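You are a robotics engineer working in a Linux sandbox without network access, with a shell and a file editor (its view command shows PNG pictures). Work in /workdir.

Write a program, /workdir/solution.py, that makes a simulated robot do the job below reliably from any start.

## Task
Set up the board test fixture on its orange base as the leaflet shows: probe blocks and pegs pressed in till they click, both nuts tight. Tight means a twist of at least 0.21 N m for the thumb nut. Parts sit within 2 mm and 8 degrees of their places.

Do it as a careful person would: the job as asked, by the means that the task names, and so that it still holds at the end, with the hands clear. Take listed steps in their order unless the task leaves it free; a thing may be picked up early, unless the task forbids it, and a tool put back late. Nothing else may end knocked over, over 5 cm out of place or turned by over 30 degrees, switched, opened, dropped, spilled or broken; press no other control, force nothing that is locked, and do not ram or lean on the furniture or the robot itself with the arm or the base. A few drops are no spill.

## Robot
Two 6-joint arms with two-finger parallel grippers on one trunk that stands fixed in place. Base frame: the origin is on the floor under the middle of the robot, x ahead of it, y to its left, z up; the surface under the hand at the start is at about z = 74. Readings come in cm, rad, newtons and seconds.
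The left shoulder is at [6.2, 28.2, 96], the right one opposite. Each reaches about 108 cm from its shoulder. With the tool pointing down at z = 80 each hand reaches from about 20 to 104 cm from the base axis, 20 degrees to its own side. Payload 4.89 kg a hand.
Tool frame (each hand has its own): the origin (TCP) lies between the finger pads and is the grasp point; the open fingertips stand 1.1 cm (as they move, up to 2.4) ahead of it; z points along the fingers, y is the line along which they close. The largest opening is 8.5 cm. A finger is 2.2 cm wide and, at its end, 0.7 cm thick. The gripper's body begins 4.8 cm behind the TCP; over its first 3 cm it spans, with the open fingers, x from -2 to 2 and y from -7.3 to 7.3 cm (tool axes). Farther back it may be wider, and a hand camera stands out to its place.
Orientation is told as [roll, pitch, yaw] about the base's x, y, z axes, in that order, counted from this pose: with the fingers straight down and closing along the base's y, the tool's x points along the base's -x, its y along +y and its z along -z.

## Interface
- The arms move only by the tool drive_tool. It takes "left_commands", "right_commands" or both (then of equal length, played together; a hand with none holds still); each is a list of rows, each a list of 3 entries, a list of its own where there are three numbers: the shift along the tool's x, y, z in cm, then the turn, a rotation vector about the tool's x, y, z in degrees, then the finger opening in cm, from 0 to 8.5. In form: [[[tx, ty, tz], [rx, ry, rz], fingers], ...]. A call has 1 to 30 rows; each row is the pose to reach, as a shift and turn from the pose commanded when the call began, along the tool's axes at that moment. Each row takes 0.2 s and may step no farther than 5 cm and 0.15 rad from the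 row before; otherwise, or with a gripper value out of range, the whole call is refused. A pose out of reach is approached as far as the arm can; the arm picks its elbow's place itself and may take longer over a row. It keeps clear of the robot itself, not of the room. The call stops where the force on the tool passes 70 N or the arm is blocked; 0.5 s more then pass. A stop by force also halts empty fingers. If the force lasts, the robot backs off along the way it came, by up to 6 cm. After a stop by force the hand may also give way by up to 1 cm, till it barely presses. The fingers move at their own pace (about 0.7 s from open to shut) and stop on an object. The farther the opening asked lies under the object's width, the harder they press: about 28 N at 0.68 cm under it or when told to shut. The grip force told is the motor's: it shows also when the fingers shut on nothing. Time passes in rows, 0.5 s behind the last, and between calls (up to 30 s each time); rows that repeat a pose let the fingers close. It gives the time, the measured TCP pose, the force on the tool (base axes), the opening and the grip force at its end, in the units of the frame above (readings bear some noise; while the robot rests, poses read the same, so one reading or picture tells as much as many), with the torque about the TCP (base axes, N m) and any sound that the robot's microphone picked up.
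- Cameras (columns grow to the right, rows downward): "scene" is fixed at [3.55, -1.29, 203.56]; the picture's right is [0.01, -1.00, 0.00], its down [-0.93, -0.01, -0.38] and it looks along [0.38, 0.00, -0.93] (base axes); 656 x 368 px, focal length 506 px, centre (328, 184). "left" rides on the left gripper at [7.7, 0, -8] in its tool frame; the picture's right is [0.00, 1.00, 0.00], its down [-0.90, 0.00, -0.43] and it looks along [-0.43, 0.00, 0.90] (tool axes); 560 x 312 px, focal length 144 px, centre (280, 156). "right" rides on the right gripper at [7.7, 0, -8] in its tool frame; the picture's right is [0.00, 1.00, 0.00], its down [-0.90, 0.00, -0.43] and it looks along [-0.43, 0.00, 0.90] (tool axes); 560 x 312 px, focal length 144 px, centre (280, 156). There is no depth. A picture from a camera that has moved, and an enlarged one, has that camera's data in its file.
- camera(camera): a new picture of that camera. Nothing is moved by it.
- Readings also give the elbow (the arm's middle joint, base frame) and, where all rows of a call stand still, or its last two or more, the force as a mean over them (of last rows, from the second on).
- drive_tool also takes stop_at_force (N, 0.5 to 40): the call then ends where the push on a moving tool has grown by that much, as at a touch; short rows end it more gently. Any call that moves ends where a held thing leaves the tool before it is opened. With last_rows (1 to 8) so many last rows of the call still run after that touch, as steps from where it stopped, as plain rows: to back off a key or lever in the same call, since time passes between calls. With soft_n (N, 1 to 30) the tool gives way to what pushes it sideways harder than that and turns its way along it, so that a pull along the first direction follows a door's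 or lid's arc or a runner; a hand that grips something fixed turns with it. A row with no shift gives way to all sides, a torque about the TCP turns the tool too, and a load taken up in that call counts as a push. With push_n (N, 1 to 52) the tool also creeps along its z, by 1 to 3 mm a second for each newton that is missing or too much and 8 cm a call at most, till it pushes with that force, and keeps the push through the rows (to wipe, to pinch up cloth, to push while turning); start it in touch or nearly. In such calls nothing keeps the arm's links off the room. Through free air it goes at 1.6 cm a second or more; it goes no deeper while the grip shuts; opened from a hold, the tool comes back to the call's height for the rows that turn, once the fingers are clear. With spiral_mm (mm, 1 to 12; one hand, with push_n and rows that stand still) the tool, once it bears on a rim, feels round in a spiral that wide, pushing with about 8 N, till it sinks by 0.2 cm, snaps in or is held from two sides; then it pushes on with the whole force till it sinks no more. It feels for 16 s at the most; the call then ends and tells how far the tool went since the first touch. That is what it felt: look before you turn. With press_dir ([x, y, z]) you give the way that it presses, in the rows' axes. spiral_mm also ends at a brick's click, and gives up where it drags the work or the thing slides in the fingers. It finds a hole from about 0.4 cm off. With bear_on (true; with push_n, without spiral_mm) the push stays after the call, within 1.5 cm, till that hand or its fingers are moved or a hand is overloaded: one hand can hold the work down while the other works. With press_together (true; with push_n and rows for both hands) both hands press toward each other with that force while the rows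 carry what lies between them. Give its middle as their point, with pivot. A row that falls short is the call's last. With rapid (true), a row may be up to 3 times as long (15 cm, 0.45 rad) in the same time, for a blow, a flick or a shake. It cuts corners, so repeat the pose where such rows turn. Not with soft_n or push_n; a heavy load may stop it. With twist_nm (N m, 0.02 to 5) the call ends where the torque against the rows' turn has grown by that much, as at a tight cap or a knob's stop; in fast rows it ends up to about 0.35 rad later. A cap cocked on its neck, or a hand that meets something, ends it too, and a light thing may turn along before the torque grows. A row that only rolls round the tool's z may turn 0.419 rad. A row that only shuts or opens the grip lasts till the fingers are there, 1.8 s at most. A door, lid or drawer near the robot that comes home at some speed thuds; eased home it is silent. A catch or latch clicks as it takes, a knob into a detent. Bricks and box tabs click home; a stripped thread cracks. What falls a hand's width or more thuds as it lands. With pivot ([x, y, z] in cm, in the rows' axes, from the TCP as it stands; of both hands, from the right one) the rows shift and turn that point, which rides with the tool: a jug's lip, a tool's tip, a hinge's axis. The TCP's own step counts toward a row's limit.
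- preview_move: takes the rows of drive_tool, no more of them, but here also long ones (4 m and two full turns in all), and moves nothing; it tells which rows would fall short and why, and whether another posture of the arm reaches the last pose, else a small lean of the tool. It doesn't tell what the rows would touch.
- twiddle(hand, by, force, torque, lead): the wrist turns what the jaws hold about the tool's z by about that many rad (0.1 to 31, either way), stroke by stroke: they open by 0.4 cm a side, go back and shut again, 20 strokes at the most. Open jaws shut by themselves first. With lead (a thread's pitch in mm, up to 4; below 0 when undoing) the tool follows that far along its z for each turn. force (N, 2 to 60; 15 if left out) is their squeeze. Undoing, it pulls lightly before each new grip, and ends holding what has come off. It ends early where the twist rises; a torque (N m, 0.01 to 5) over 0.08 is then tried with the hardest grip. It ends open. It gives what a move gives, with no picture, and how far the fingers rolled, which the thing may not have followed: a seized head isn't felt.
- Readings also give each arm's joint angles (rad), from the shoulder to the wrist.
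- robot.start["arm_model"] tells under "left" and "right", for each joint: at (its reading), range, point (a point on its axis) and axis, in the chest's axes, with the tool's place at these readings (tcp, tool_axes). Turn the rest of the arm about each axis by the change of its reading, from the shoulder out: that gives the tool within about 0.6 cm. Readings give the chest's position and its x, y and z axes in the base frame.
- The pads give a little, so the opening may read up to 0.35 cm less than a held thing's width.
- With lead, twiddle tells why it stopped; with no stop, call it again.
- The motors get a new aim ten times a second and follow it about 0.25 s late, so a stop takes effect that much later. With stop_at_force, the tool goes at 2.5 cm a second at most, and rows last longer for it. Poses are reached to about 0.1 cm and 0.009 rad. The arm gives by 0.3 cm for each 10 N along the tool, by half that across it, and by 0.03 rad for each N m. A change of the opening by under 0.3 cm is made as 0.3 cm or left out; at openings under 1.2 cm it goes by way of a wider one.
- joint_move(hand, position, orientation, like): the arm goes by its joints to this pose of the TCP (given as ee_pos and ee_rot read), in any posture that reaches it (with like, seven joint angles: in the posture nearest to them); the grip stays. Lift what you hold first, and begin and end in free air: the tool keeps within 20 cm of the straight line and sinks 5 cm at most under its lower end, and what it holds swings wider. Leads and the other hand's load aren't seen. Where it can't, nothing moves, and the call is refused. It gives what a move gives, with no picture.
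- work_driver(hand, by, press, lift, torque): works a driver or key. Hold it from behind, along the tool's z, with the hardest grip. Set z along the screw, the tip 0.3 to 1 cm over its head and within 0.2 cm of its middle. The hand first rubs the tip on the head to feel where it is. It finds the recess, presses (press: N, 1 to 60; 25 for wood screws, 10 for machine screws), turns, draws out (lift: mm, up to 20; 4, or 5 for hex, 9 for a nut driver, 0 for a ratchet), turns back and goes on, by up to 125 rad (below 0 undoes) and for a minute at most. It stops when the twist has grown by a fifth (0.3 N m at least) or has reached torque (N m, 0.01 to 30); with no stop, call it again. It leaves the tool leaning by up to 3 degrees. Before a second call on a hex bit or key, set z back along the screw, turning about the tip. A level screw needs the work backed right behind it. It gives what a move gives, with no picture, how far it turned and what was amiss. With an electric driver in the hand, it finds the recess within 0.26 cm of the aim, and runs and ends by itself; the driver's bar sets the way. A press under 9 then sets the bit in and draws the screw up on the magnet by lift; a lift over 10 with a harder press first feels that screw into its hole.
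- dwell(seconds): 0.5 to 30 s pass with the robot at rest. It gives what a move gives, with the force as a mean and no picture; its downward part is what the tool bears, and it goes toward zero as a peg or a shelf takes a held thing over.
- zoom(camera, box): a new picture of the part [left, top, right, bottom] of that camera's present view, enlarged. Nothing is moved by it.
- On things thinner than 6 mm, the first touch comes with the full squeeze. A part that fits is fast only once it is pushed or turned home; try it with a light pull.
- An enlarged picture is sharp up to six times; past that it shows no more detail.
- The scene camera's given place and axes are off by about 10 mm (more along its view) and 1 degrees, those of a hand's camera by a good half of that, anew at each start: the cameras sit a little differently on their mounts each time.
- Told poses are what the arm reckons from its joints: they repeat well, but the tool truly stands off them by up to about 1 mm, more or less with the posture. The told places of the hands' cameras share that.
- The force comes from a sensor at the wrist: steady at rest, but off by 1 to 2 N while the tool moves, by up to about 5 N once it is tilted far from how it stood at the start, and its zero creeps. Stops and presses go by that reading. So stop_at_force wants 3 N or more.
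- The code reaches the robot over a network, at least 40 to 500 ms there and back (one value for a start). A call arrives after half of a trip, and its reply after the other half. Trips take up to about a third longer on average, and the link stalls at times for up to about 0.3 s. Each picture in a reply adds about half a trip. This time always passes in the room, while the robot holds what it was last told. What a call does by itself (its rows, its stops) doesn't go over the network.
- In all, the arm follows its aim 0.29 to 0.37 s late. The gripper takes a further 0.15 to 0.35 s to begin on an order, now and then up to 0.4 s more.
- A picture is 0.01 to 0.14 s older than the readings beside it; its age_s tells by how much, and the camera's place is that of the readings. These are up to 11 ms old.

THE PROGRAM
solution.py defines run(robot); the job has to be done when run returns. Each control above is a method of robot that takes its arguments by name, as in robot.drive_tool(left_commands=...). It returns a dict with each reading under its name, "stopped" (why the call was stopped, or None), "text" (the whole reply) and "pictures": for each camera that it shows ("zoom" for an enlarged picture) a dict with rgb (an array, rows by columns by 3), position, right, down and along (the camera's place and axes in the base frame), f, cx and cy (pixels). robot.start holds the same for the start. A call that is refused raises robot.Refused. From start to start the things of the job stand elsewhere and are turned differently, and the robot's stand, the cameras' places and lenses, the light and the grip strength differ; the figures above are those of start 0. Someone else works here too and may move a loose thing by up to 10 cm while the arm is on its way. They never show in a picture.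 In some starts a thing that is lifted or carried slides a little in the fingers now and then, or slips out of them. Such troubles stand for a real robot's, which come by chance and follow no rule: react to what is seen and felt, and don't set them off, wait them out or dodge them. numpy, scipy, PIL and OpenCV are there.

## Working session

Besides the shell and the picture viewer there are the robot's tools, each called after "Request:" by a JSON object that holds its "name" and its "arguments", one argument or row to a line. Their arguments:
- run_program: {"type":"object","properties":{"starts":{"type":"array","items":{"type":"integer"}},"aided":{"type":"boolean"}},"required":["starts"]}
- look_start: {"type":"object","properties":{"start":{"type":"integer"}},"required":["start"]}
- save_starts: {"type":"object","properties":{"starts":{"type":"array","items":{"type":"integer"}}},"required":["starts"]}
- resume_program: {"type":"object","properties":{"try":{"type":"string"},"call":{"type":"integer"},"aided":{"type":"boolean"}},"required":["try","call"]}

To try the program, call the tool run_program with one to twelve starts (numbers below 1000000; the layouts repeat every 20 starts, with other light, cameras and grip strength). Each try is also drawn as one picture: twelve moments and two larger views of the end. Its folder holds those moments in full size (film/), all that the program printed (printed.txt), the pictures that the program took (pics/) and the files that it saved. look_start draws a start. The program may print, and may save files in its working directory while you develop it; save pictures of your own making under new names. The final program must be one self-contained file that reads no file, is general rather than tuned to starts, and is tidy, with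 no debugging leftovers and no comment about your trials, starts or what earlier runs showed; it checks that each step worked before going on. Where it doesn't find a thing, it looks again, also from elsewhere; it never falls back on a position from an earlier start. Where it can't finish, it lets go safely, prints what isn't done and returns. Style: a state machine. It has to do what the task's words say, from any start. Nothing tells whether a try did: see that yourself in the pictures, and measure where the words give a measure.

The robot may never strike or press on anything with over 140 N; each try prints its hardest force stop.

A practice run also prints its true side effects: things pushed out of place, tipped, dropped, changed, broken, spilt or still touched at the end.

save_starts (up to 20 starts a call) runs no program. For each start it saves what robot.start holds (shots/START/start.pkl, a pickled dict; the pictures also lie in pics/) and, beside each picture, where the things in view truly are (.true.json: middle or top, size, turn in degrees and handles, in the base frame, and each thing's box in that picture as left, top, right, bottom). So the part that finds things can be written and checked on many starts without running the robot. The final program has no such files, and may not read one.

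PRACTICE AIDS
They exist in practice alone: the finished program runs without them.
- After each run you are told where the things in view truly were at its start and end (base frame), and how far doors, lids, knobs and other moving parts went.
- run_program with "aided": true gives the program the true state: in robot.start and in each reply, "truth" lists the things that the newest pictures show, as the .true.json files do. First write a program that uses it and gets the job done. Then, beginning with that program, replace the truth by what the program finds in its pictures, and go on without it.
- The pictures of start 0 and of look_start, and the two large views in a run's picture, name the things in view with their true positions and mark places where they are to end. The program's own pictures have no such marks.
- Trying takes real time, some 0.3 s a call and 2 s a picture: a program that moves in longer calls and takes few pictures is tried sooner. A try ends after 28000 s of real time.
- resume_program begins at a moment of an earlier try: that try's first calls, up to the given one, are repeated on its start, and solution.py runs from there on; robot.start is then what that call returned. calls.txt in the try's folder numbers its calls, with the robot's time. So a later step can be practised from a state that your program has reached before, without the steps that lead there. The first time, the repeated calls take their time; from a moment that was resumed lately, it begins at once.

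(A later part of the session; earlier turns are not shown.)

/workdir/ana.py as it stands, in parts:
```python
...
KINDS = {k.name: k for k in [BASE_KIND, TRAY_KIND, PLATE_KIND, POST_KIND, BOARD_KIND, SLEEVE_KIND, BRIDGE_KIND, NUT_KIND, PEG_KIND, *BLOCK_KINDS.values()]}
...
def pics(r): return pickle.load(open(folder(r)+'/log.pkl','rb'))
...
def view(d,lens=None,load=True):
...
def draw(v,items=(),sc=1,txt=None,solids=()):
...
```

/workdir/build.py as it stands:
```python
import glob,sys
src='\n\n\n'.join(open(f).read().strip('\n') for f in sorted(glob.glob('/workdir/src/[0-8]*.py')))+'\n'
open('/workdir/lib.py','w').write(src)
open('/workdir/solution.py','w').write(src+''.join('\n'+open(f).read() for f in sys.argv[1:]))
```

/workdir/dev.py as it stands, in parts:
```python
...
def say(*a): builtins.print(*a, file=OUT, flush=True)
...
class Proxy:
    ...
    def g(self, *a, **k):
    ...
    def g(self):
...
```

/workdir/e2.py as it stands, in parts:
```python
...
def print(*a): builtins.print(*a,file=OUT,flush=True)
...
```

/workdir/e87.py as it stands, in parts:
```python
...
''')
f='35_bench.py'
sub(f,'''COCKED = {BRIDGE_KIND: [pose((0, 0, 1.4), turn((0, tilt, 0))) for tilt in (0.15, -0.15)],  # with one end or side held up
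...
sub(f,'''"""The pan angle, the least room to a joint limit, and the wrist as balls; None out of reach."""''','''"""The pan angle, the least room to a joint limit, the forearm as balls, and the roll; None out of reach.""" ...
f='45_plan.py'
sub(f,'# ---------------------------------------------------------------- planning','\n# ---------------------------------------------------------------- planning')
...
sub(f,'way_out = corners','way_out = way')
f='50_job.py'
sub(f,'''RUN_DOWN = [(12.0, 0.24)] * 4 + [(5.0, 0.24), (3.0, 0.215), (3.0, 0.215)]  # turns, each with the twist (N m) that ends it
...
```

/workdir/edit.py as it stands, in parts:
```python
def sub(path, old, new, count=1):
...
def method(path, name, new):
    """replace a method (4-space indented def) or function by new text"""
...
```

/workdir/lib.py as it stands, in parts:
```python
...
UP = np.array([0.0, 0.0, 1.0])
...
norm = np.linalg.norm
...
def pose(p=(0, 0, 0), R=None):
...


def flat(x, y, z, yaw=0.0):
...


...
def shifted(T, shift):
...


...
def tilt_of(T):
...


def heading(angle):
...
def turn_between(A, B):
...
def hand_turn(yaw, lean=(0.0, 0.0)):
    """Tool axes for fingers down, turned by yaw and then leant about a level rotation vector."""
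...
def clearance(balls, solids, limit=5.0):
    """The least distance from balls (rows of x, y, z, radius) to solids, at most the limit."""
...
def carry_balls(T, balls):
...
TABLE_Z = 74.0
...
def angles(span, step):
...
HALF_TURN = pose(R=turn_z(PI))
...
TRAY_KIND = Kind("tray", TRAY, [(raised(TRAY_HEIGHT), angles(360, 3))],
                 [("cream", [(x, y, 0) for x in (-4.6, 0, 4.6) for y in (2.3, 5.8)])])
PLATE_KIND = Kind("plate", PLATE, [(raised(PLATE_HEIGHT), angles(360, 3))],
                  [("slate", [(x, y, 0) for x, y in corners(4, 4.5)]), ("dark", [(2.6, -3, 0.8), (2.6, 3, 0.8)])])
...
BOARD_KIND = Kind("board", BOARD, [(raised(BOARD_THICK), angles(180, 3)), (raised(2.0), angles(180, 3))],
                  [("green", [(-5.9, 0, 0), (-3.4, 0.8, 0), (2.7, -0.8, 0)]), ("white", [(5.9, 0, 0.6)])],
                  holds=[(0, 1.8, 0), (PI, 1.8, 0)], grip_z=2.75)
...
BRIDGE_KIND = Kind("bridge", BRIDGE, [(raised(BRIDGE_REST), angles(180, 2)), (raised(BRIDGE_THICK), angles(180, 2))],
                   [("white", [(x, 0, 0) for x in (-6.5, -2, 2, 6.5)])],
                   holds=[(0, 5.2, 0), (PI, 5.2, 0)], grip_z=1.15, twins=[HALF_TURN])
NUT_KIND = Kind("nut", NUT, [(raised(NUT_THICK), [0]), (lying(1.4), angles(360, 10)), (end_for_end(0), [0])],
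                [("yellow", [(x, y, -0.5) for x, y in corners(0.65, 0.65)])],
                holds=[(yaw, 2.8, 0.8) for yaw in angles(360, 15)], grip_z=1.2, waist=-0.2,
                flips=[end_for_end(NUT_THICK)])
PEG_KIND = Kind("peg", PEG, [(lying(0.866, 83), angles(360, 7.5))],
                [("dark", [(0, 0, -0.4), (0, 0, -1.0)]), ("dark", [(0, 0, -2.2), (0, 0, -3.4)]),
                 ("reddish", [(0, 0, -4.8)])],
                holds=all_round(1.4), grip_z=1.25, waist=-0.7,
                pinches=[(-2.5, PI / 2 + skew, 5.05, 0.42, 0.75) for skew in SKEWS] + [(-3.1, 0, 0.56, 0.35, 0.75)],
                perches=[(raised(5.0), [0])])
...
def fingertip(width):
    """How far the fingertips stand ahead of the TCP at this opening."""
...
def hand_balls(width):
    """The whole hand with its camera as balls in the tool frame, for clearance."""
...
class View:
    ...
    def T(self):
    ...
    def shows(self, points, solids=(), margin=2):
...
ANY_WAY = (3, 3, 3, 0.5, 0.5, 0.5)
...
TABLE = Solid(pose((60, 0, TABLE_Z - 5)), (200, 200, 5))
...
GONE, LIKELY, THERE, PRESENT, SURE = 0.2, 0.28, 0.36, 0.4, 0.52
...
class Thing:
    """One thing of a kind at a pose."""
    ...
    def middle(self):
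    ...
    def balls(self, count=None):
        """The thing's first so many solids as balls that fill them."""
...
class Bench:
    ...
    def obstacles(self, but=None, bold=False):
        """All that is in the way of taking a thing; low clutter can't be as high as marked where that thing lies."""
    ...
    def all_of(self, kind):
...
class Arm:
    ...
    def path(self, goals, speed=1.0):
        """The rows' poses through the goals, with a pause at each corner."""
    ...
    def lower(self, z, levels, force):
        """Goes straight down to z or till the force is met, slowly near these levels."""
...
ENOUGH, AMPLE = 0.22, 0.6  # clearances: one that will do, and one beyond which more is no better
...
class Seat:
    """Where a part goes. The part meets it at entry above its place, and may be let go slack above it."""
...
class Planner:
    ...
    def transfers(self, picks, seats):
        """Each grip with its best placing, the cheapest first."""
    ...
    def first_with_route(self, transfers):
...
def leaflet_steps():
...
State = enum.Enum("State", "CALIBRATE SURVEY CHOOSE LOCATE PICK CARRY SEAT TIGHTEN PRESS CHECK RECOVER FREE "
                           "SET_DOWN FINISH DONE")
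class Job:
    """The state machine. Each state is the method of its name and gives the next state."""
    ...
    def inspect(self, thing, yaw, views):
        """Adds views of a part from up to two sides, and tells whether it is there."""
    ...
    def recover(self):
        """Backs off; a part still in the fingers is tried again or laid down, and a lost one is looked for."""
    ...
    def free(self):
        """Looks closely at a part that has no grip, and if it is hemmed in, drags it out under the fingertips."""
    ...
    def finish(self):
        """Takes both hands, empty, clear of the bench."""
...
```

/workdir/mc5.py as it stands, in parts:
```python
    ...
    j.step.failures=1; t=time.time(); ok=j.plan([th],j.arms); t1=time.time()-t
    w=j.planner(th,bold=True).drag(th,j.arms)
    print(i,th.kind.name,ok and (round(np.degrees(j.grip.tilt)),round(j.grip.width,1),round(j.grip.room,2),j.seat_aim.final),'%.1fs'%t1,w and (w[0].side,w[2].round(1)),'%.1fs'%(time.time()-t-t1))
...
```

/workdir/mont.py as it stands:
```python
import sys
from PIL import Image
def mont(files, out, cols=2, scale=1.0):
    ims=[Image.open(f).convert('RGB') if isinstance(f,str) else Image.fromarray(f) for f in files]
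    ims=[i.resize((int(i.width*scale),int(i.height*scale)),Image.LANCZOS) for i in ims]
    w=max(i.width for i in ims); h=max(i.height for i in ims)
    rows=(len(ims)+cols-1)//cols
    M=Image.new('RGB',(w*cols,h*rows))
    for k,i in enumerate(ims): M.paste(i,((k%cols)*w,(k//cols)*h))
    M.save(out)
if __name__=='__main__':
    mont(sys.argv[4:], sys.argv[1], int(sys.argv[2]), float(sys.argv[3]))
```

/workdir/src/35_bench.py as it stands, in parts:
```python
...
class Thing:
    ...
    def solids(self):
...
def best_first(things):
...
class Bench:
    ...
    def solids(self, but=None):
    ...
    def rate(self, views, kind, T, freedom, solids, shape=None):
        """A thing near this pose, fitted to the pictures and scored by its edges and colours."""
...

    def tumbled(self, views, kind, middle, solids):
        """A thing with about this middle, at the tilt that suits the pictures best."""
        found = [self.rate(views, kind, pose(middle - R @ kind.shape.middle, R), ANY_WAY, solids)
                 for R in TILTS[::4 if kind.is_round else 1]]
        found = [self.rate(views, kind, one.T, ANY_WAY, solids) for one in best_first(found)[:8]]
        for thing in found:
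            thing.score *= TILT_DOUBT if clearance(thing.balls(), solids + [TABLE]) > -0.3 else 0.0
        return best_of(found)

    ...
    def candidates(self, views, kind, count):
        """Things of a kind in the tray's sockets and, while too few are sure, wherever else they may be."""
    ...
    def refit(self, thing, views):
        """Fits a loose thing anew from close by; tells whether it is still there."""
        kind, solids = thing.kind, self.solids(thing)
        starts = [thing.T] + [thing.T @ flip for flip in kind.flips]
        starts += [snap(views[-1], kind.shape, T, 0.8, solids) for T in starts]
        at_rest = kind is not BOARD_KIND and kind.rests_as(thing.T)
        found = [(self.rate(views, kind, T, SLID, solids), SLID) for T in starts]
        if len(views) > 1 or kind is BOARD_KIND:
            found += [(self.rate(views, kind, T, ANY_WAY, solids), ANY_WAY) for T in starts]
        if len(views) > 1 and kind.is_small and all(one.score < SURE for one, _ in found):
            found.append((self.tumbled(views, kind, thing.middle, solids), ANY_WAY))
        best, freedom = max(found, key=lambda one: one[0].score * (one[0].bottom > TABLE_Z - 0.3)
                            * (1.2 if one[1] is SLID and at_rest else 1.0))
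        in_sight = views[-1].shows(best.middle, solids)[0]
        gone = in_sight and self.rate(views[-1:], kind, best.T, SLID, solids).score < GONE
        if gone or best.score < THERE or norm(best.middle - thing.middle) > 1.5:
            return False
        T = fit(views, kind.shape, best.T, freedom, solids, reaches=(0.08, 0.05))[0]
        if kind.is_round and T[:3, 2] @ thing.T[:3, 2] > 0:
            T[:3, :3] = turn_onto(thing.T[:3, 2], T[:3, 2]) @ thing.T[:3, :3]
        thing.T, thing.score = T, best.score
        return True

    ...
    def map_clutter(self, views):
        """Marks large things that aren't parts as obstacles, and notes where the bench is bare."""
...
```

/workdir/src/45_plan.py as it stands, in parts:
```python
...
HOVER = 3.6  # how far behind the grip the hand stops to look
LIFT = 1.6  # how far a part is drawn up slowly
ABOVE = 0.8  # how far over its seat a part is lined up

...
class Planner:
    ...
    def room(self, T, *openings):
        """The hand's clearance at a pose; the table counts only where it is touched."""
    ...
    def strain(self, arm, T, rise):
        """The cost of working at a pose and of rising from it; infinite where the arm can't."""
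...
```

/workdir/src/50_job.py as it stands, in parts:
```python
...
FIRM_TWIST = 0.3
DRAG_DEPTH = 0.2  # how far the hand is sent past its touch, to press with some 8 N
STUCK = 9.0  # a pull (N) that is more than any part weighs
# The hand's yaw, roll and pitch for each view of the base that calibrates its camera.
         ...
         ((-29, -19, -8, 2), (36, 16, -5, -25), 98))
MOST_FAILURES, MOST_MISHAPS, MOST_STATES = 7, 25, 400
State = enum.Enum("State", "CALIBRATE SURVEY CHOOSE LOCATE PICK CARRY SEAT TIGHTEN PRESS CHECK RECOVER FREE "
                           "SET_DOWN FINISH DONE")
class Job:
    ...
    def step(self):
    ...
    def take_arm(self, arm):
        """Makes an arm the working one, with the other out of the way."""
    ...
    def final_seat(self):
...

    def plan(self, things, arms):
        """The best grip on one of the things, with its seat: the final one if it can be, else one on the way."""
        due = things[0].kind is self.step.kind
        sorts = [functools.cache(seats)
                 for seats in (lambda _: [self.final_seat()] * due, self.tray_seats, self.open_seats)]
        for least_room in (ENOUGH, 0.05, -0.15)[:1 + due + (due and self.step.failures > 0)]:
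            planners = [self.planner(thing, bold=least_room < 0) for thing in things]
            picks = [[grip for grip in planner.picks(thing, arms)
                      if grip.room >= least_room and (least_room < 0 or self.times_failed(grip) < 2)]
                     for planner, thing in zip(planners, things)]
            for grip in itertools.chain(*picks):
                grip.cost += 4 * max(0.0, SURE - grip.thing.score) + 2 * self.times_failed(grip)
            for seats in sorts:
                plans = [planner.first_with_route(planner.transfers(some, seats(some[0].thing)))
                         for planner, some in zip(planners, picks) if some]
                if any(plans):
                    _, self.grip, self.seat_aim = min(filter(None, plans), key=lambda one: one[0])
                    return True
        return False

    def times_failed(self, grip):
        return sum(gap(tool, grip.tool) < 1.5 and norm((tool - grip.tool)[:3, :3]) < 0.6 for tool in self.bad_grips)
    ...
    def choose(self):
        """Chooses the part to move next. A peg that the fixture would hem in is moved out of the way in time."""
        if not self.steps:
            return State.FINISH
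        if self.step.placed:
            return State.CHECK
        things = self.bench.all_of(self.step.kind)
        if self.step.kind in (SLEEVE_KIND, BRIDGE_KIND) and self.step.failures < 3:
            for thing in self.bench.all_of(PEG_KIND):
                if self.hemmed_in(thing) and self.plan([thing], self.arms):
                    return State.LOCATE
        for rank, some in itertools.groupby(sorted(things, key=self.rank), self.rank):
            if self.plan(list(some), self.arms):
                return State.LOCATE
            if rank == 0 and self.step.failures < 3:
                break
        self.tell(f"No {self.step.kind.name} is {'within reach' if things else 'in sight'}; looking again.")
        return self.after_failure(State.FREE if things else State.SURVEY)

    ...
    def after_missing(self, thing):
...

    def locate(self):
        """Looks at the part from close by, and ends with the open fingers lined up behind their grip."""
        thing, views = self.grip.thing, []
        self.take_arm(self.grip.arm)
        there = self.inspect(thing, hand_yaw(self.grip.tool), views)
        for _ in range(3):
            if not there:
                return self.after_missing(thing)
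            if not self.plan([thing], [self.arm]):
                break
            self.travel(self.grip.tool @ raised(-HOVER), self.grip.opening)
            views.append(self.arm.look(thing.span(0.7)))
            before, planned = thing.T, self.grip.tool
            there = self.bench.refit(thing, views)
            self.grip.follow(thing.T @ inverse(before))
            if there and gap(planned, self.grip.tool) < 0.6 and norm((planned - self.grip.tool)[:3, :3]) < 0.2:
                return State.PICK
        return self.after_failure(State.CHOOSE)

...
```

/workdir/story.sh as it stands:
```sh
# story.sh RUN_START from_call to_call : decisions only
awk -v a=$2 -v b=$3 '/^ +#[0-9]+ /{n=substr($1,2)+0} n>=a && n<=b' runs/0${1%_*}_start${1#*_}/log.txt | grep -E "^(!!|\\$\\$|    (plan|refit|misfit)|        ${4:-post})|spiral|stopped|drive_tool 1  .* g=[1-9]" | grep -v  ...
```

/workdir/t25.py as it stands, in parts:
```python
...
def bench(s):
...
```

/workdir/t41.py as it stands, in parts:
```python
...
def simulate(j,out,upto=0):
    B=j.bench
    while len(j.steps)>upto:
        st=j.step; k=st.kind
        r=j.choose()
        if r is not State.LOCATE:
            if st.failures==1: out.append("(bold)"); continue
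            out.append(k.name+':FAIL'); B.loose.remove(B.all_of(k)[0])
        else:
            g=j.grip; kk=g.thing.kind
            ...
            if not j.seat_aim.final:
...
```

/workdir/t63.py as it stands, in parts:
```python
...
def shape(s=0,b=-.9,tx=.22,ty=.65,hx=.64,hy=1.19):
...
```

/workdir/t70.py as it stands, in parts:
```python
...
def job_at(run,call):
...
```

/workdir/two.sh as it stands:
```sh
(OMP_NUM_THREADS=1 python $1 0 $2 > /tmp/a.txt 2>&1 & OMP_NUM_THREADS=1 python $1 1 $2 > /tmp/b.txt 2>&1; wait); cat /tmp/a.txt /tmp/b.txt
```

```bash
cd /workdir && export OMP_NUM_THREADS=1 && python - <<'EOF'
from edit import *
method('50_job.py','plan','''
    def plan(self, things, arms):
        """The best grip on one of the things, with its seat: the final one if it can be, else one on the way."""
        due, failures = things[0].kind is self.step.kind, self.step.failures
        sorts = [functools.cache(seats)
                 for seats in (lambda _: [self.final_seat()] * due, self.tray_seats, self.open_seats)]
        for least_room, bold in DARING[:2 + (failures > 0) + (failures > 2) if due else 1]:
            planners = [self.planner(thing, bold) for thing in things]
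            picks = [[grip for grip in planner.picks(thing, arms)
                      if grip.room >= least_room and (least_room < 0 or self.times_failed(grip) < 2)]
                     for planner, thing in zip(planners, things)]
            for grip in itertools.chain(*picks):
                grip.cost += 4 * max(0.0, SURE - grip.thing.score) + 2 * self.times_failed(grip)
            for seats in sorts:
                plans = [planner.first_with_route(planner.transfers(some, seats(some[0].thing)))
                         for planner, some in zip(planners, picks) if some]
                if any(plans):
                    _, self.grip, self.seat_aim = min(filter(None, plans), key=lambda one: one[0])
                    return True
        return False
''')
sub('50_job.py','MOST_FAILURES, MOST','''# The room that a grip must have, and whether low clutter is ignored, as a step grows harder.
DARING = ((ENOUGH, False), (0.05, False), (0.05, True), (-0.15, True))
MOST_FAILURES, MOST''')
s=open('t41.py').read()
s=s.replace('if st.failures==1: out.append("(bold)"); continue','if st.failures<=3: out.append(f"({k.name} fail {st.failures})"); continue')
open('t41.py','w').write(s)
EOF
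python build.py >/dev/null; grep -n "fail" t41.py; (python t41.py 7 & python t41.py 12; wait)
```

```text
11:            if st.failures<=3: out.append(f"({k.name} fail {st.failures})"); continue
12 14s (bridge fail 1) nutL0:0.24 nutR0:0.24 pegL45 pegL60 pegL90>relay pegL60 pegL135:0.57>relay pegL45:0.54
7 16s (board fail 1) pegR223/5.0:0.49>EARLY pegL45 pegL60 pegL105>relay pegL45 pegL201/0.6:0.48>relay pegR45
```

```bash
cd /workdir && rm -f RESUME && cat > hook.py <<'EOF'
def _go(job, st, until):
    while st not in until: st = getattr(job, st.name.lower())()
    return st
def _truth(job, name):
    r = job.robot.camera(camera='scene')
    say('   TRUTH', [(t.get('centre'), t.get('turn', t.get('yaw'))) for t in r.get('truth', []) if name in t['name']])
def _exp(self, first):
    _go(self, State.CALIBRATE, [State.CHOOSE])
    real = self.plan
    def drag(kind, name):
        self.steps = [s for s in leaflet_steps() if s.kind is kind]
        self.plan = lambda *a: False
        _truth(self, name)
        th = min(self.bench.all_of(kind), key=self.rank); before = th.T
        try: say('   free ->', self.free())
        except Trouble as e: say('!!', e); self.recover()
        after = th.T
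        self.inspect(th, 0.0, [])
        say('   DRAG', kind.name, 'meant', (after - before)[:3, 3], 'seen', (th.T - before)[:3, 3], 'turn', np.degrees(turn_between(before, th.T)))
        _truth(self, name)
        self.plan = real
    drag(PEG_KIND, 'peg'); drag(NUT_KIND, 'nut')
    self.steps = [s for s in leaflet_steps() if s.kind is BRIDGE_KIND]
    br = self.bench.all_of(BRIDGE_KIND)[0]
    pl = self.planner(br)
    spots = sorted(self.bench.free_spots, key=lambda p: norm(p - br.middle[:2]))
    goals = [flat(*p, TABLE_Z + 1, yaw) for p in spots for yaw in angles(180, 30)]
    goals = [g for g in goals if clearance(Thing(BRIDGE_KIND, g).balls(), self.bench.obstacles()) > 2.5 and 42 < g[0, 3] < 75][:6]
    seats = [Seat(g, TABLE_Z, 0.0, 0.3) for g in goals]
    fs = self.final_seat
    self.final_seat = lambda: seats[0]
    if self.plan([br], self.arms):
        _go(self, State.LOCATE, [State.CHOOSE, State.SURVEY])
        drag(BRIDGE_KIND, 'bridge')
    self.finish()
Job.run = _exp
EOF
python build.py dev.py
```

```text
(no output)
```

Request:
{"name": "run_program", "arguments": {
  "starts": [142,145],
  "aided": true
}}

```text
start 142: the program ran to its end; ended at 196 s after 113 calls; force stops 1, the hardest at 70 N; side effects: none; picture: runs/032_start142/film.png
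truly, at the start (base frame, cm): fixture base middle [60.5, -4.0, 79.6], turned 174.0 degrees; support post middle [47.1, 14.0, 79.0], turned -96.0 degrees; support post middle [51.6, 13.5, 79.0], turned -96.0 degrees; support post middle [56.2, 13.0, 79.0], turned -96.0 degrees; support post middle [60.8, 12.5, 79.0], turned -96.0 degrees; main board middle [70.7, -27.0, 76.0], turned 84.0 degrees; pressure bridge middle [44.2, -7.0, 76.3], turned -92.0 degrees; spacer sleeve middle [49.3, -24.3, 77.4], turned 44.0 degrees; spacer sleeve middle [42.2, -40.4, 76.6], turned 37.0 degrees; blue probe block middle [46.6, 9.5, 78.7], turned -96.0 degrees; red probe block middle [51.2, 9.0, 78.7], turned -96.0 degrees; green probe block middle [55.7, 8.5, 78.7], turned -96.0 degrees; yellow probe block middle [60.3, 8.0, 78.7], turned -96.0 degrees; pressure peg middle [72.2, 7.1, 74.6], turned -43.0 degrees; pressure peg middle [36.2, 4.5, 74.6], turned -60.0 degrees; pressure peg middle [68.3, 27.2, 74.6], turned 35.0 degrees
truly, at the end (base frame, cm): fixture base middle [60.5, -4.0, 79.6], turned 174.0 degrees; support post middle [47.1, 14.0, 79.0], turned -96.0 degrees; support post middle [51.6, 13.5, 79.0], turned -96.0 degrees; support post middle [56.2, 13.0, 79.0], turned -96.0 degrees; support post middle [60.8, 12.5, 79.0], turned -96.0 degrees; main board middle [70.7, -27.0, 76.0], turned 84.0 degrees; pressure bridge middle [43.6, 25.6, 74.5], turned -150.0 degrees; spacer sleeve middle [49.3, -24.3, 77.4], turned 44.0 degrees; spacer sleeve middle [42.2, -40.4, 76.6], turned 37.0 degrees; blue probe block middle [46.6, 9.5, 78.7], turned -96.0 degrees; red probe block middle [51.2, 9.0, 78.7], turned -96.0 degrees; green probe block middle [55.7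, 8.5, 78.7], turned -96.0 degrees; yellow probe block middle [60.3, 8.0, 78.7], turned -96.0 degrees; pressure peg middle [72.2, 7.1, 74.6], turned -43.0 degrees; pressure peg middle [36.2, 4.5, 74.6], turned -60.0 degrees; pressure peg middle [68.4, 27.1, 74.6], turned -25.0 degrees

start 145: the program ran to its end; ended at 172 s after 110 calls; force stops 0; side effects: none; picture: runs/032_start145/film.png
truly, at the start (base frame, cm): fixture base middle [65.3, 4.9, 79.6], turned 92.0 degrees; support post middle [54.3, 27.0, 79.0], turned -89.0 degrees; support post middle [58.9, 27.1, 79.0], turned -89.0 degrees; support post middle [63.5, 27.2, 79.0], turned -89.0 degrees; support post middle [68.1, 27.3, 79.0], turned -89.0 degrees; main board middle [68.9, -28.2, 75.8], turned 150.0 degrees; pressure bridge middle [51.8, 3.9, 76.3], turned -96.0 degrees; spacer sleeve middle [43.5, -5.1, 76.6], turned -145.0 degrees; spacer sleeve middle [43.5, -11.9, 76.6], turned -24.0 degrees; blue probe block middle [54.4, 22.5, 78.7], turned -89.0 degrees; red probe block middle [59.0, 22.6, 78.7], turned -89.0 degrees; green probe block middle [63.6, 22.7, 78.7], turned -89.0 degrees; yellow probe block middle [68.2, 22.8, 78.7], turned -89.0 degrees; pressure peg middle [53.1, 17.9, 74.6], turned -177.0 degrees; pressure peg middle [44.9, 21.5, 74.6], turned 118.0 degrees; pressure peg middle [52.0, 38.1, 74.6], turned -35.0 degrees
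truly, at the end (base frame, cm): fixture base middle [65.3, 4.9, 79.6], turned 92.0 degrees; support post middle [54.3, 27.0, 79.0], turned -89.0 degrees; support post middle [58.9, 27.1, 79.0], turned -89.0 degrees; support post middle [63.5, 27.2, 79.0], turned -89.0 degrees; support post middle [68.1, 27.3, 79.0], turned -89.0 degrees; main board middle [68.9, -28.2, 75.8], turned 150.0 degrees; pressure bridge middle [44.7, 42.4, 74.6], turned -157.0 degrees; spacer sleeve middle [43.5, -5.1, 76.6], turned -145.0 degrees; spacer sleeve middle [43.5, -11.9, 76.6], turned -24.0 degrees; blue probe block middle [54.4, 22.5, 78.7], turned -89.0 degrees; red probe block middle [59.0, 22.6, 78.7], turned -89.0 degrees; green probe block middle [63.6, 22.7, 78.7], turned -89.0 degrees; yellow probe block middle [68.2, 22.8, 78.7], turned -89.0 degrees; pressure peg middle [53.1, 17.9, 74.6], turned -177.0 degrees; pressure peg middle [44.9, 21.5, 74.6], turned 118.0 degrees; pressure peg middle [52.0, 38.1, 74.6], turned -35.0 degrees
```

```bash
cd /workdir; for d in runs/032_*; do echo "### $d"; sed -n '/^== free/,$p' $d/log.txt | grep -vE "pic [0-9]+|^        (peg|sleeve|board|bridge|tray|plate)|TRUTH" | grep -E "stop_at|DRAG|!!|free|refit|stopped" | sed 's/ Mz=[-0-9.]*//; s/  */ /g' | cut -c1-210; done
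```

```text
### runs/032_start142
== free [peg 14] t=63 cpu=25 call=48
 refit: True peg [66.24 25.7 74.87] yaw 34.9 tilt 83.0 score 0.71
 #56 drive_tool 17 {'stop_at_force': 4} t=103 l p=[66.73 26.06 77.7 ] F=[ 0.5 -0.5 1.1] w=0.00 g=24 stopped in row 16 (left hand): force; 
 #57 drive_tool 10 {'stop_at_force': 25} t=106 l p=[65.33 25.04 77.67] F=[-0.3 -1.2 2.2] w=0.00 g=28 stops so far: 1, the hardest at 70 N|stopped in row 10 (left hand): the force on the tool passed its limit at
 free -> State.CHOOSE
 refit: False peg [64.84 24.68 74.87] yaw 34.9 tilt 83.0 score 0.71
 refit: False peg [64.84 24.68 74.87] yaw 34.9 tilt 83.0 score 0.71
 DRAG peg meant [-1.41 -1.05 0. ] seen [-1.41 -1.05 0. ] turn 0.059721170843818484
== free [nut 16] t=111 cpu=27 call=64
 refit: True nut [ 38.02 -15.5 75.4 ] yaw -8.6 tilt 0.0 score 0.71
 #73 drive_tool 17 {'stop_at_force': 4} t=136 l p=[ 37.28 -15.44 77.72] F=[ 0.2 -0.8 1.2] w=0.00 g=28 stops so far: 1, the hardest at 70 N|stopped in row 15 (left hand): force; 
 #74 drive_tool 10 {'stop_at_force': 25} t=138 l p=[ 39.28 -15.44 77.72] F=[-3. 0.5 7.2] w=0.00 g=25 stops so far: 1, the hardest at 70 N
 free -> State.CHOOSE
 refit: False nut [ 40.02 -15.5 75.4 ] yaw -8.6 tilt 0.0 score 0.71
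 refit: False nut [ 40.02 -15.5 75.4 ] yaw -8.6 tilt 0.0 score 0.71
 DRAG nut meant [2.05 0. 0. ] seen [2.05 0. 0. ] turn 0.0
 refit: True bridge [44.12 -7.07 76.8 ] yaw 87.7 tilt 0.0 score 0.90
 refit: True bridge [44.11 -7.08 76.8 ] yaw 87.8 tilt 0.0 score 0.88
 #87 drive_tool 7 {'stop_at_force': 8} t=156 l p=[44.14 -7.06 77.95] F=[ 0.4 -0.4 0.6] w=6.40 g=0 stops so far: 1, the hardest at 70 N
 #93 drive_tool 6 {'stop_at_force': 7} t=168 l p=[43.47 25.58 76.21] F=[-1.5 0.8 4. ] w=5.21 g=35 stops so far: 1, the hardest at 70 N
== free [bridge 17] t=172 cpu=30 call=97
 refit: True bridge [43.6 25.55 75. ] yaw 30.2 tilt 0.0 score 0.91
 #104 drive_tool 17 {'stop_at_force': 4} t=183 l p=[43.24 24.54 77.32] F=[0.3 0. 0.8] w=0.00 g=28 stops so far: 1, the hardest at 70 N|stopped in row 14 (left hand): force; 
 #105 drive_tool 10 {'stop_at_force': 25} t=186 l p=[45.22 24.54 77.36] F=[-3.4 0.4 7.4] w=0.00 g=25 stops so far: 1, the hardest at 70 N
 free -> State.CHOOSE
 refit: True bridge [44.82 26.27 75. ] yaw 30.2 tilt 0.0 score 0.39
 refit: True bridge [44.17 25.86 75. ] yaw 30.3 tilt 0.0 score 0.47
 DRAG bridge meant [ 2.21 -0.07 0. ] seen [0.8 0.25 0. ] turn 0.26204816719582463
### runs/032_start145
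== free [peg 14] t=55 cpu=24 call=48
 refit: True peg [44.24 28.66 74.87] yaw -24.2 tilt 83.0 score 0.69
 #55 drive_tool 17 {'stop_at_force': 4} t=90 l p=[44.85 28.36 77.77] F=[0. 0.1 1.5] w=0.00 g=24 stopped in row 15 (left hand): force; 
 #56 drive_tool 10 {'stop_at_force': 25} t=93 l p=[43.12 29.19 77.74] F=[ 0.5 -0.2 5.7] w=0.00 g=19 
 free -> State.CHOOSE
 refit: False peg [42.51 29.49 74.87] yaw -24.2 tilt 83.0 score 0.69
 refit: False peg [42.51 29.49 74.87] yaw -24.2 tilt 83.0 score 0.69
 DRAG peg meant [-1.68 0.76 0. ] seen [-1.68 0.76 0. ] turn 0.05219272435716031
== free [nut 16] t=98 cpu=26 call=63
 refit: True nut [ 44.23 -16.22 75.4 ] yaw 2.0 tilt 0.0 score 0.72
 #71 drive_tool 17 {'stop_at_force': 4} t=114 r p=[ 44.21 -16.26 77.77] F=[ 1. -0.9 0.6] w=0.00 g=27 stopped in row 14 (right hand): force; 
 #72 drive_tool 10 {'stop_at_force': 25} t=117 r p=[ 46.31 -16.22 77.81] F=[ 1.2 -0.8 9.2] w=0.00 g=24 
 free -> State.CHOOSE
 refit: False nut [ 46.33 -16.18 75.4 ] yaw 2.0 tilt 0.0 score 0.72
 refit: False nut [ 46.33 -16.18 75.4 ] yaw 2.0 tilt 0.0 score 0.72
 DRAG nut meant [2.1 0.09 0. ] seen [2.1 0.09 0. ] turn 0.0
 refit: True bridge [51.9 3.86 76.8 ] yaw 84.1 tilt 0.0 score 0.88
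 refit: True bridge [51.9 3.88 76.8 ] yaw 84.1 tilt 0.0 score 0.84
 #86 drive_tool 7 {'stop_at_force': 8} t=138 l p=[51.92 3.81 77.94] F=[ 0.2 -0.3 0.6] w=7.45 g=0 
 #92 drive_tool 6 {'stop_at_force': 7} t=149 l p=[44.03 42.93 76.36] F=[-0.2 0.4 -2.1] w=5.20 g=34 stopped in row 6 (left hand): force; 
== free [bridge 17] t=153 cpu=29 call=96
 refit: True bridge [44.12 43.03 75. ] yaw 30.5 tilt 0.0 score 0.69
 #101 drive_tool 17 {'stop_at_force': 4} t=161 l p=[43.88 42.05 77.57] F=[0.3 0. 1.6] w=0.00 g=27 stopped in row 13 (left hand): force; 
 #102 drive_tool 10 {'stop_at_force': 25} t=164 l p=[45.8 41.97 77.52] F=[-1.3 -1.9 6.9] w=0.00 g=27 
 free -> State.CHOOSE
 refit: False bridge [46.04 42.95 75. ] yaw 30.5 tilt 0.0 score 0.69
 refit: False bridge [46.04 42.95 75. ] yaw 30.5 tilt 0.0 score 0.69
 DRAG bridge meant [ 1.99 -0.04 0. ] seen [ 1.99 -0.04 0. ] turn 0.4538181345731761
```

```bash
cd /workdir && export OMP_NUM_THREADS=1 && python - <<'EOF'
from edit import *
method('45_plan.py','slides','')
method('45_plan.py','drag','''
    def nudge(self, thing, arms):
        """How shut fingers can push a thing to where it can be gripped: the arm, its first pose and the shift."""
        body, fingers = thing.balls() + (0, 0, 0.3, 0), hand_balls(0)
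        margin = clearance(body, self.obstacles, 0.1) - 0.1
        for length, yaw in itertools.product((2.5, 4, 6, 9, 13), angles(360, 7.5)):
            shifts = np.outer(np.arange(0, length + 0.1, 0.5), heading(yaw))
            if any(clearance(body + (*shift, 0), self.obstacles, 0.1) <= margin for shift in shifts):
                continue
            ground = np.array([(*thing.middle[:2] + shifts[-1, :2], thing.bottom - 0.3, 0)])
            if clearance(ground, self.obstacles + [TABLE]) > 0:
                continue
            start = pose((*thing.middle[:2], thing.bottom + 0.25 + fingertip(0)), hand_turn(yaw))
            while clearance(carry_balls(start, fingers), thing.solids) < BEHIND:
                start = shifted(start, -0.2 * heading(yaw))
            for arm, tool in itertools.product(arms, (start, start @ HALF_TURN)):
                if (all(self.room(shifted(tool, shift), 0) > 0.1 for shift in [HOVER * UP, *shifts[::2]])
                        and all(self.strain(arm, shifted(tool, shift), HOVER) < 0.5 for shift in shifts[[0, -1]])
                        and self.picks(Thing(thing.kind, shifted(thing.T, shifts[-3])), arms)):
                    return arm, tool, shifts[-1] + BEHIND * heading(yaw)
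        return None
''')
sub('45_plan.py','ABOVE = 0.8','BEHIND = 0.4  # how far behind a part the fingers come down to push it\nABOVE = 0.8')
EOF
tail -c 300 src/45_plan.py; grep -n -B3 "def nudge" src/45_plan.py; python build.py > /dev/null; sed -i 's/j.planner(th,bold=True).drag(th,j.arms)/j.planner(th).nudge(th,j.arms)/' mc5.py; python mc5.py
```

```text
                      and all(self.strain(arm, shifted(tool, shift), HOVER) < 0.5 for shift in shifts[[0, -1]])
                        and self.picks(Thing(thing.kind, shifted(thing.T, shifts[-3])), arms)):
                    return arm, tool, shifts[-1] + BEHIND * heading(yaw)
        return None207-                return cost, grip, seat
208-        return None
209-
210:    def nudge(self, thing, arms):
62 post False 0.4s None 0.6s
150 post False 0.5s None 0.5s
111 post False 0.4s None 0.7s
345 nut False 0.5s None 0.3s
382 nut False 0.2s None 0.6s
363 nut False 0.2s None 0.6s
367 nut False 0.8s None 0.7s
327 peg False 0.7s None 0.8s
472 bridge False 0.0s ('left', array([1.7, 6.2, 0. ])) 0.6s
455 bridge False 0.0s None 0.3s
475 bridge False 0.0s None 0.5s
476 bridge False 0.0s ('left', array([-6.2, -1.7,  0. ])) 0.4s
233 sleeve False 0.8s None 0.6s
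30_121 post False 0.6s None 0.5s
30_128 post (180, 0.6, 0.3, False) 1.6s None 0.3s
30_135 post (227, 1.3, 0.24, False) 1.4s None 0.4s
30_129 post False 0.5s None 0.3s
30_130 post False 0.6s ('left', array([-0. , -2.9,  0. ])) 0.4s
30_138 post (201, 4.4, 0.18, False) 2.6s ('left', array([0.8, 2.8, 0. ])) 0.2s
30_123 bridge False 0.0s None 0.9s
30_124 board (0, 1.8, 0.6, True) 0.0s ('left', array([0.8, 2.8, 0. ])) 0.2s
```

View /workdir/v/a.png

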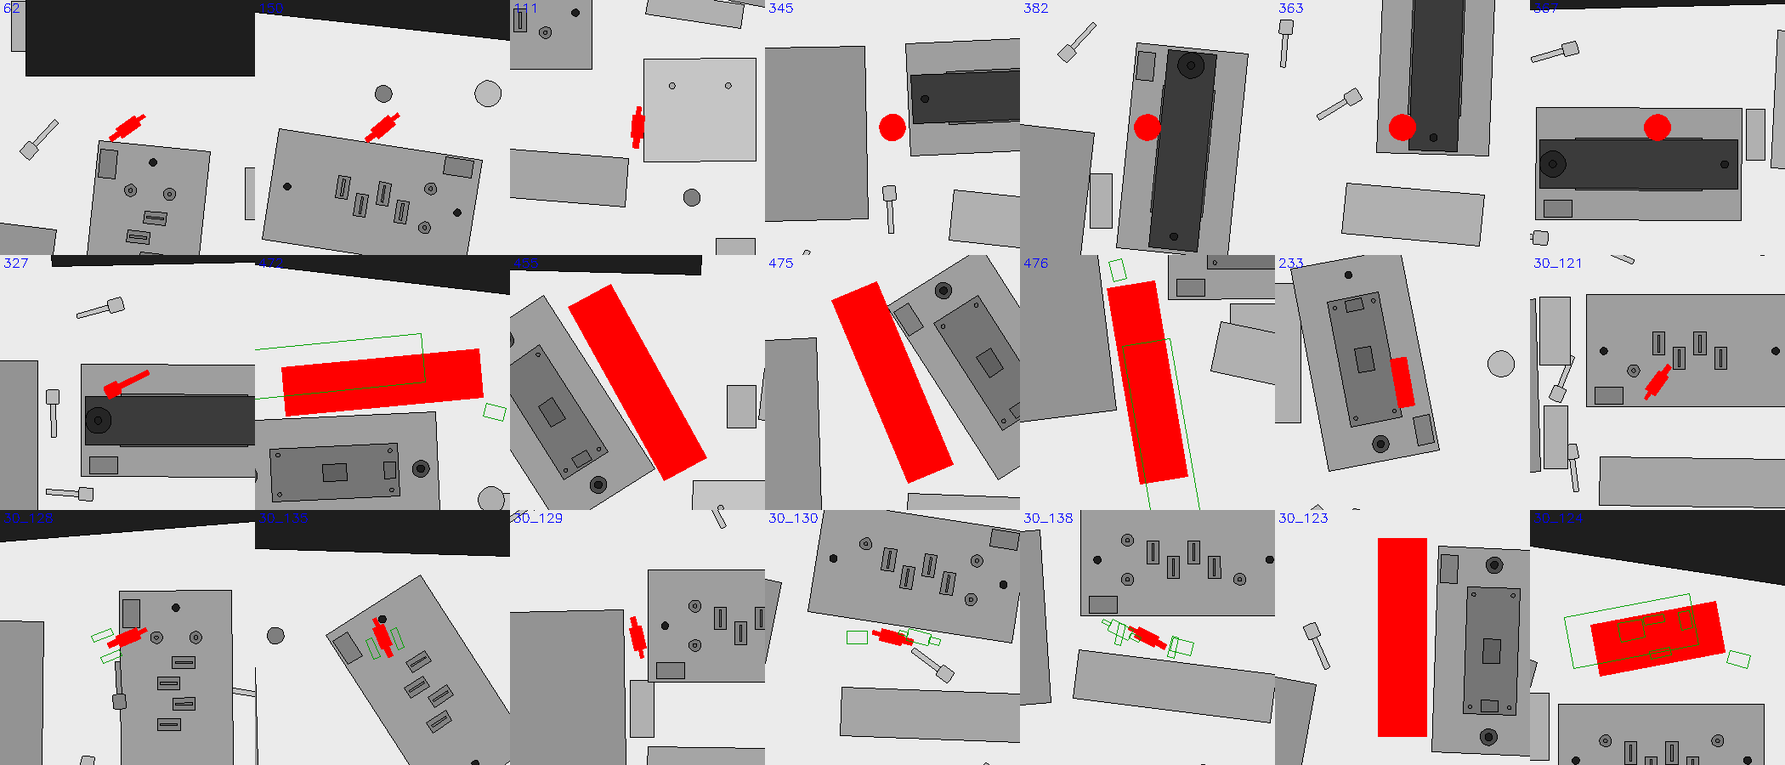

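```bash
cd /workdir && export OMP_NUM_THREADS=1 && python - <<'EOF'
from edit import *
s=open('src/45_plan.py').read()
s=s[:s.index('\n    def nudge')].rstrip('\n')+'\n'
open('src/45_plan.py','w').write(s)
sub('45_plan.py','BEHIND = 0.4  # how far behind a part the fingers come down to push it\n','')
sub('50_job.py','DRAG_DEPTH = 0.2  # how far the hand is sent past its touch, to press with some 8 N\n','')
method('50_job.py','free','')
sub('50_job.py','"CALIBRATE SURVEY CHOOSE LOCATE PICK CARRY SEAT TIGHTEN PRESS CHECK RECOVER FREE "','"CALIBRATE SURVEY CHOOSE EXAMINE LOCATE PICK CARRY SEAT TIGHTEN PRESS CHECK RECOVER "')
sub('50_job.py','State.FREE if things','State.EXAMINE if things')
sub('50_job.py','(failures > 2) if due','(failures > 1) if due')
sub('50_job.py','''    def locate(self):''','''    def examine(self):
        """Looks closely at a part that seems to have no grip; a small neighbour that is in the way is moved first."""
        thing = min(self.bench.all_of(self.step.kind), key=self.rank)
        self.take_arm(min(self.arms, key=lambda arm: norm(arm.root - thing.middle)))
        if not self.inspect(thing, 0.0, []):
            return self.after_missing(thing)
        near = [other for other in self.bench.loose if other is not thing and other.kind.is_small
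                and clearance(thing.balls(), other.solids) < 2.5]
        if not self.planner(thing, bold=True).picks(thing, self.arms, least_room=0.05):
            pass
        if any(self.plan([one], self.arms) for one in [thing] + near):
            return State.LOCATE
        return State.SURVEY if thing.score > SURE else self.after_missing(thing)

    def locate(self):''')
EOF
grep -n -B3 -A3 "def set_down" src/50_job.py
python - <<'EOF'
import sys; sys.path.insert(0,'/workdir')
from ana import *
from mont import mont
D=[d for d in pics('30_122') if d['name']=='survey' and 604<d['n']<640]
vs=[view(d) for d in D]; b=bench(D[0])
vs=sorted([v for v in vs if v.shows(b.base[:3,3])[0]],key=lambda v:norm(v.eye-b.base[:3,3]))[:6]
mont([draw(v,[],1.5,' ') for v in vs],'/workdir/v/a.png',2,1)
EOF
```

```text
533-        arm.aim = arm.T
534-        return self.after_failure(State.CHECK if self.step.placed else State.SURVEY)
535-
536:    def set_down(self):
537-        """Lays a part that can't be fitted as it is held on a bare spot of the bench."""
538-        arm, planner, balls = self.arm, self.planner(finished=True), self.hand_and_load()
539-        low = TABLE_Z + arm.aim[2, 3] - lowest(arm.aim, balls)
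```

View /workdir/v/a.png

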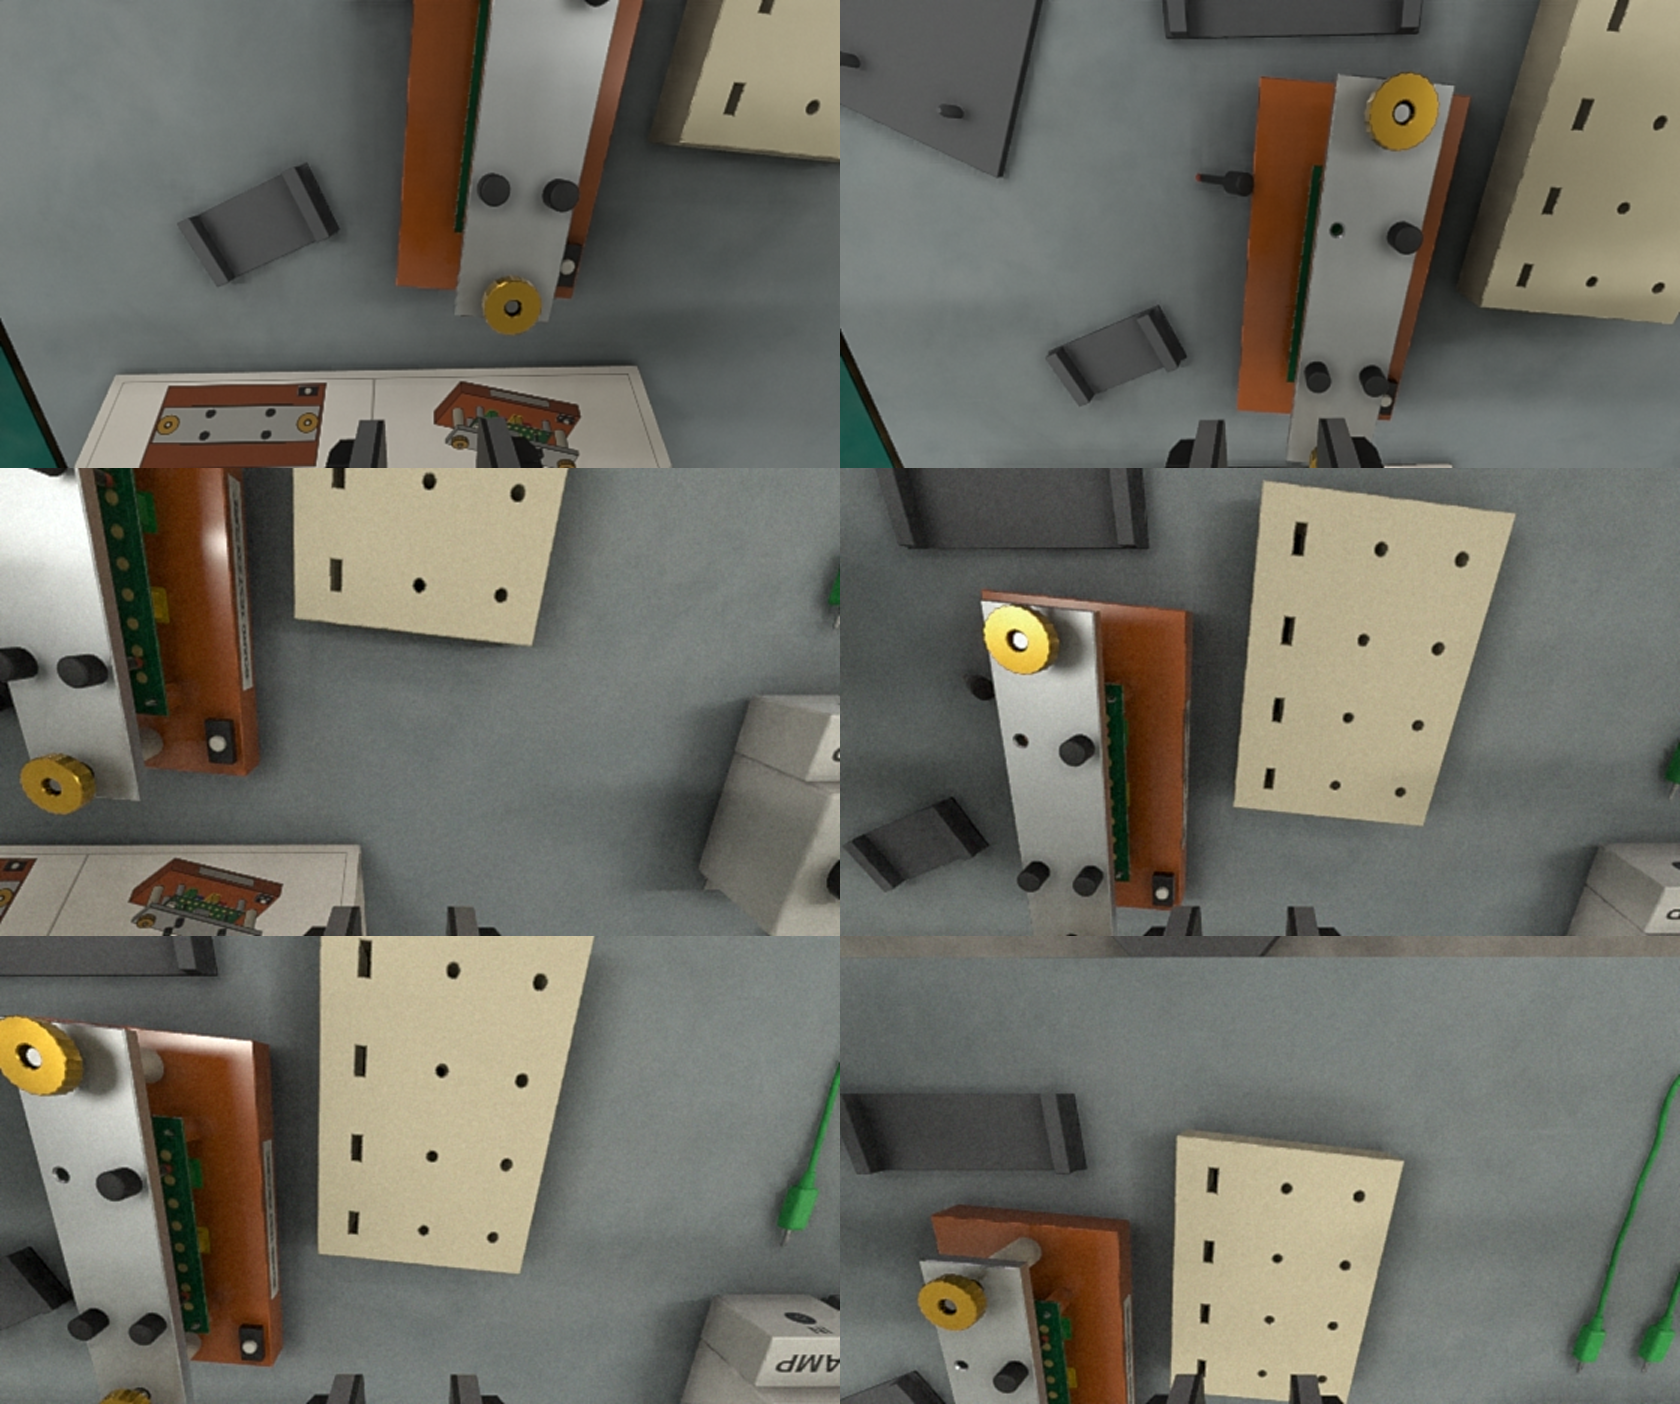

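```bash
cd /workdir && export OMP_NUM_THREADS=1 && python - <<'EOF'
from edit import *
sub('50_job.py','''        if not self.planner(thing, bold=True).picks(thing, self.arms, least_room=0.05):
            pass
''','')
sub('35_bench.py','''    def tumbled(self, views, kind, middle, solids):
        """A thing with about this middle, at the tilt that suits the pictures best."""
        found = [self.rate(views, kind, pose(middle - R @ kind.shape.middle, R), ANY_WAY, solids)''','''    def tumbled(self, views, kind, spot, solids):
        """A thing with its thickest part at about this spot, at the tilt that suits the pictures best."""
        found = [self.rate(views, kind, pose(spot - R @ kind.shape.solids[0].T[:3, 3], R), ANY_WAY, solids)''')
sub('35_bench.py','self.tumbled(views, kind, thing.middle, solids)','self.tumbled(views, kind, thing.solids[0].T[:3, 3], solids)')
EOF
python build.py >/dev/null; cat > t101.py <<'EOF'
from t70 import *
import time,re
def surveys(run):
    D=pics(run); G=[list(g) for k,g in itertools.groupby(D,lambda d:d['name']) if k=='survey']; out=[]
    for g in G:
        while g:
            n=12 if len(g)%28 in (12,) and len(g)!=16 else len(g)
            cut=[i for i in range(1,len(g)) if g[i]['loose'] is not None and [x[1].tobytes() for x in g[i]['loose']]!=[x[1].tobytes() for x in g[0]['loose']]]
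            n=cut[0] if cut else len(g); out.append(g[:n]); g=g[n:]
    return out
def redo(run,g,kind,verbose=True):
    V=[view(d) for d in g]; b=bench(g[0]); j=job_at(run,g[-1]['n'])
    b.loose=[t for t in b.loose if t.kind in (TRAY_KIND,PLATE_KIND,BRIDGE_KIND,BOARD_KIND)]; b.rests=j.bench.rests
    b.map_clutter(V); t0=time.time()
    c=best_first(b.candidates(V,kind,sum(s.kind is kind for s in j.steps)))
    print(run,g[-1]['n'],len(g),'%.0fs'%(time.time()-t0),[(t.middle.round(1).tolist(),round(np.degrees(tilt_of(t.T))),round(t.score,2)) for t in c[:4]],flush=True)
    return V,b,c
if __name__=='__main__':
    run,kind,lo=sys.argv[2].split(',')
    for g in [g for g in surveys(run) if g[0]['n']>int(lo)][int(sys.argv[1]):4:2]: redo(run,g,KINDS[kind])
EOF
bash two.sh t101.py 30_122,peg,604
```

```text
30_122 632 16 28s [([55.5, -6.0, 80.4], 83, 0.34)]
30_122 682 16 29s [([61.0, 2.3, 77.8], 83, 0.3)]
30_122 652 12 27s [([57.4, -0.3, 80.4], 83, 0.28), ([55.7, -0.1, 81.0], 98, 0.28), ([64.4, -6.8, 80.4], 83, 0.28)]
30_122 712 16 29s [([55.6, -6.0, 80.4], 83, 0.32), ([64.3, -6.9, 80.4], 83, 0.3)]
```

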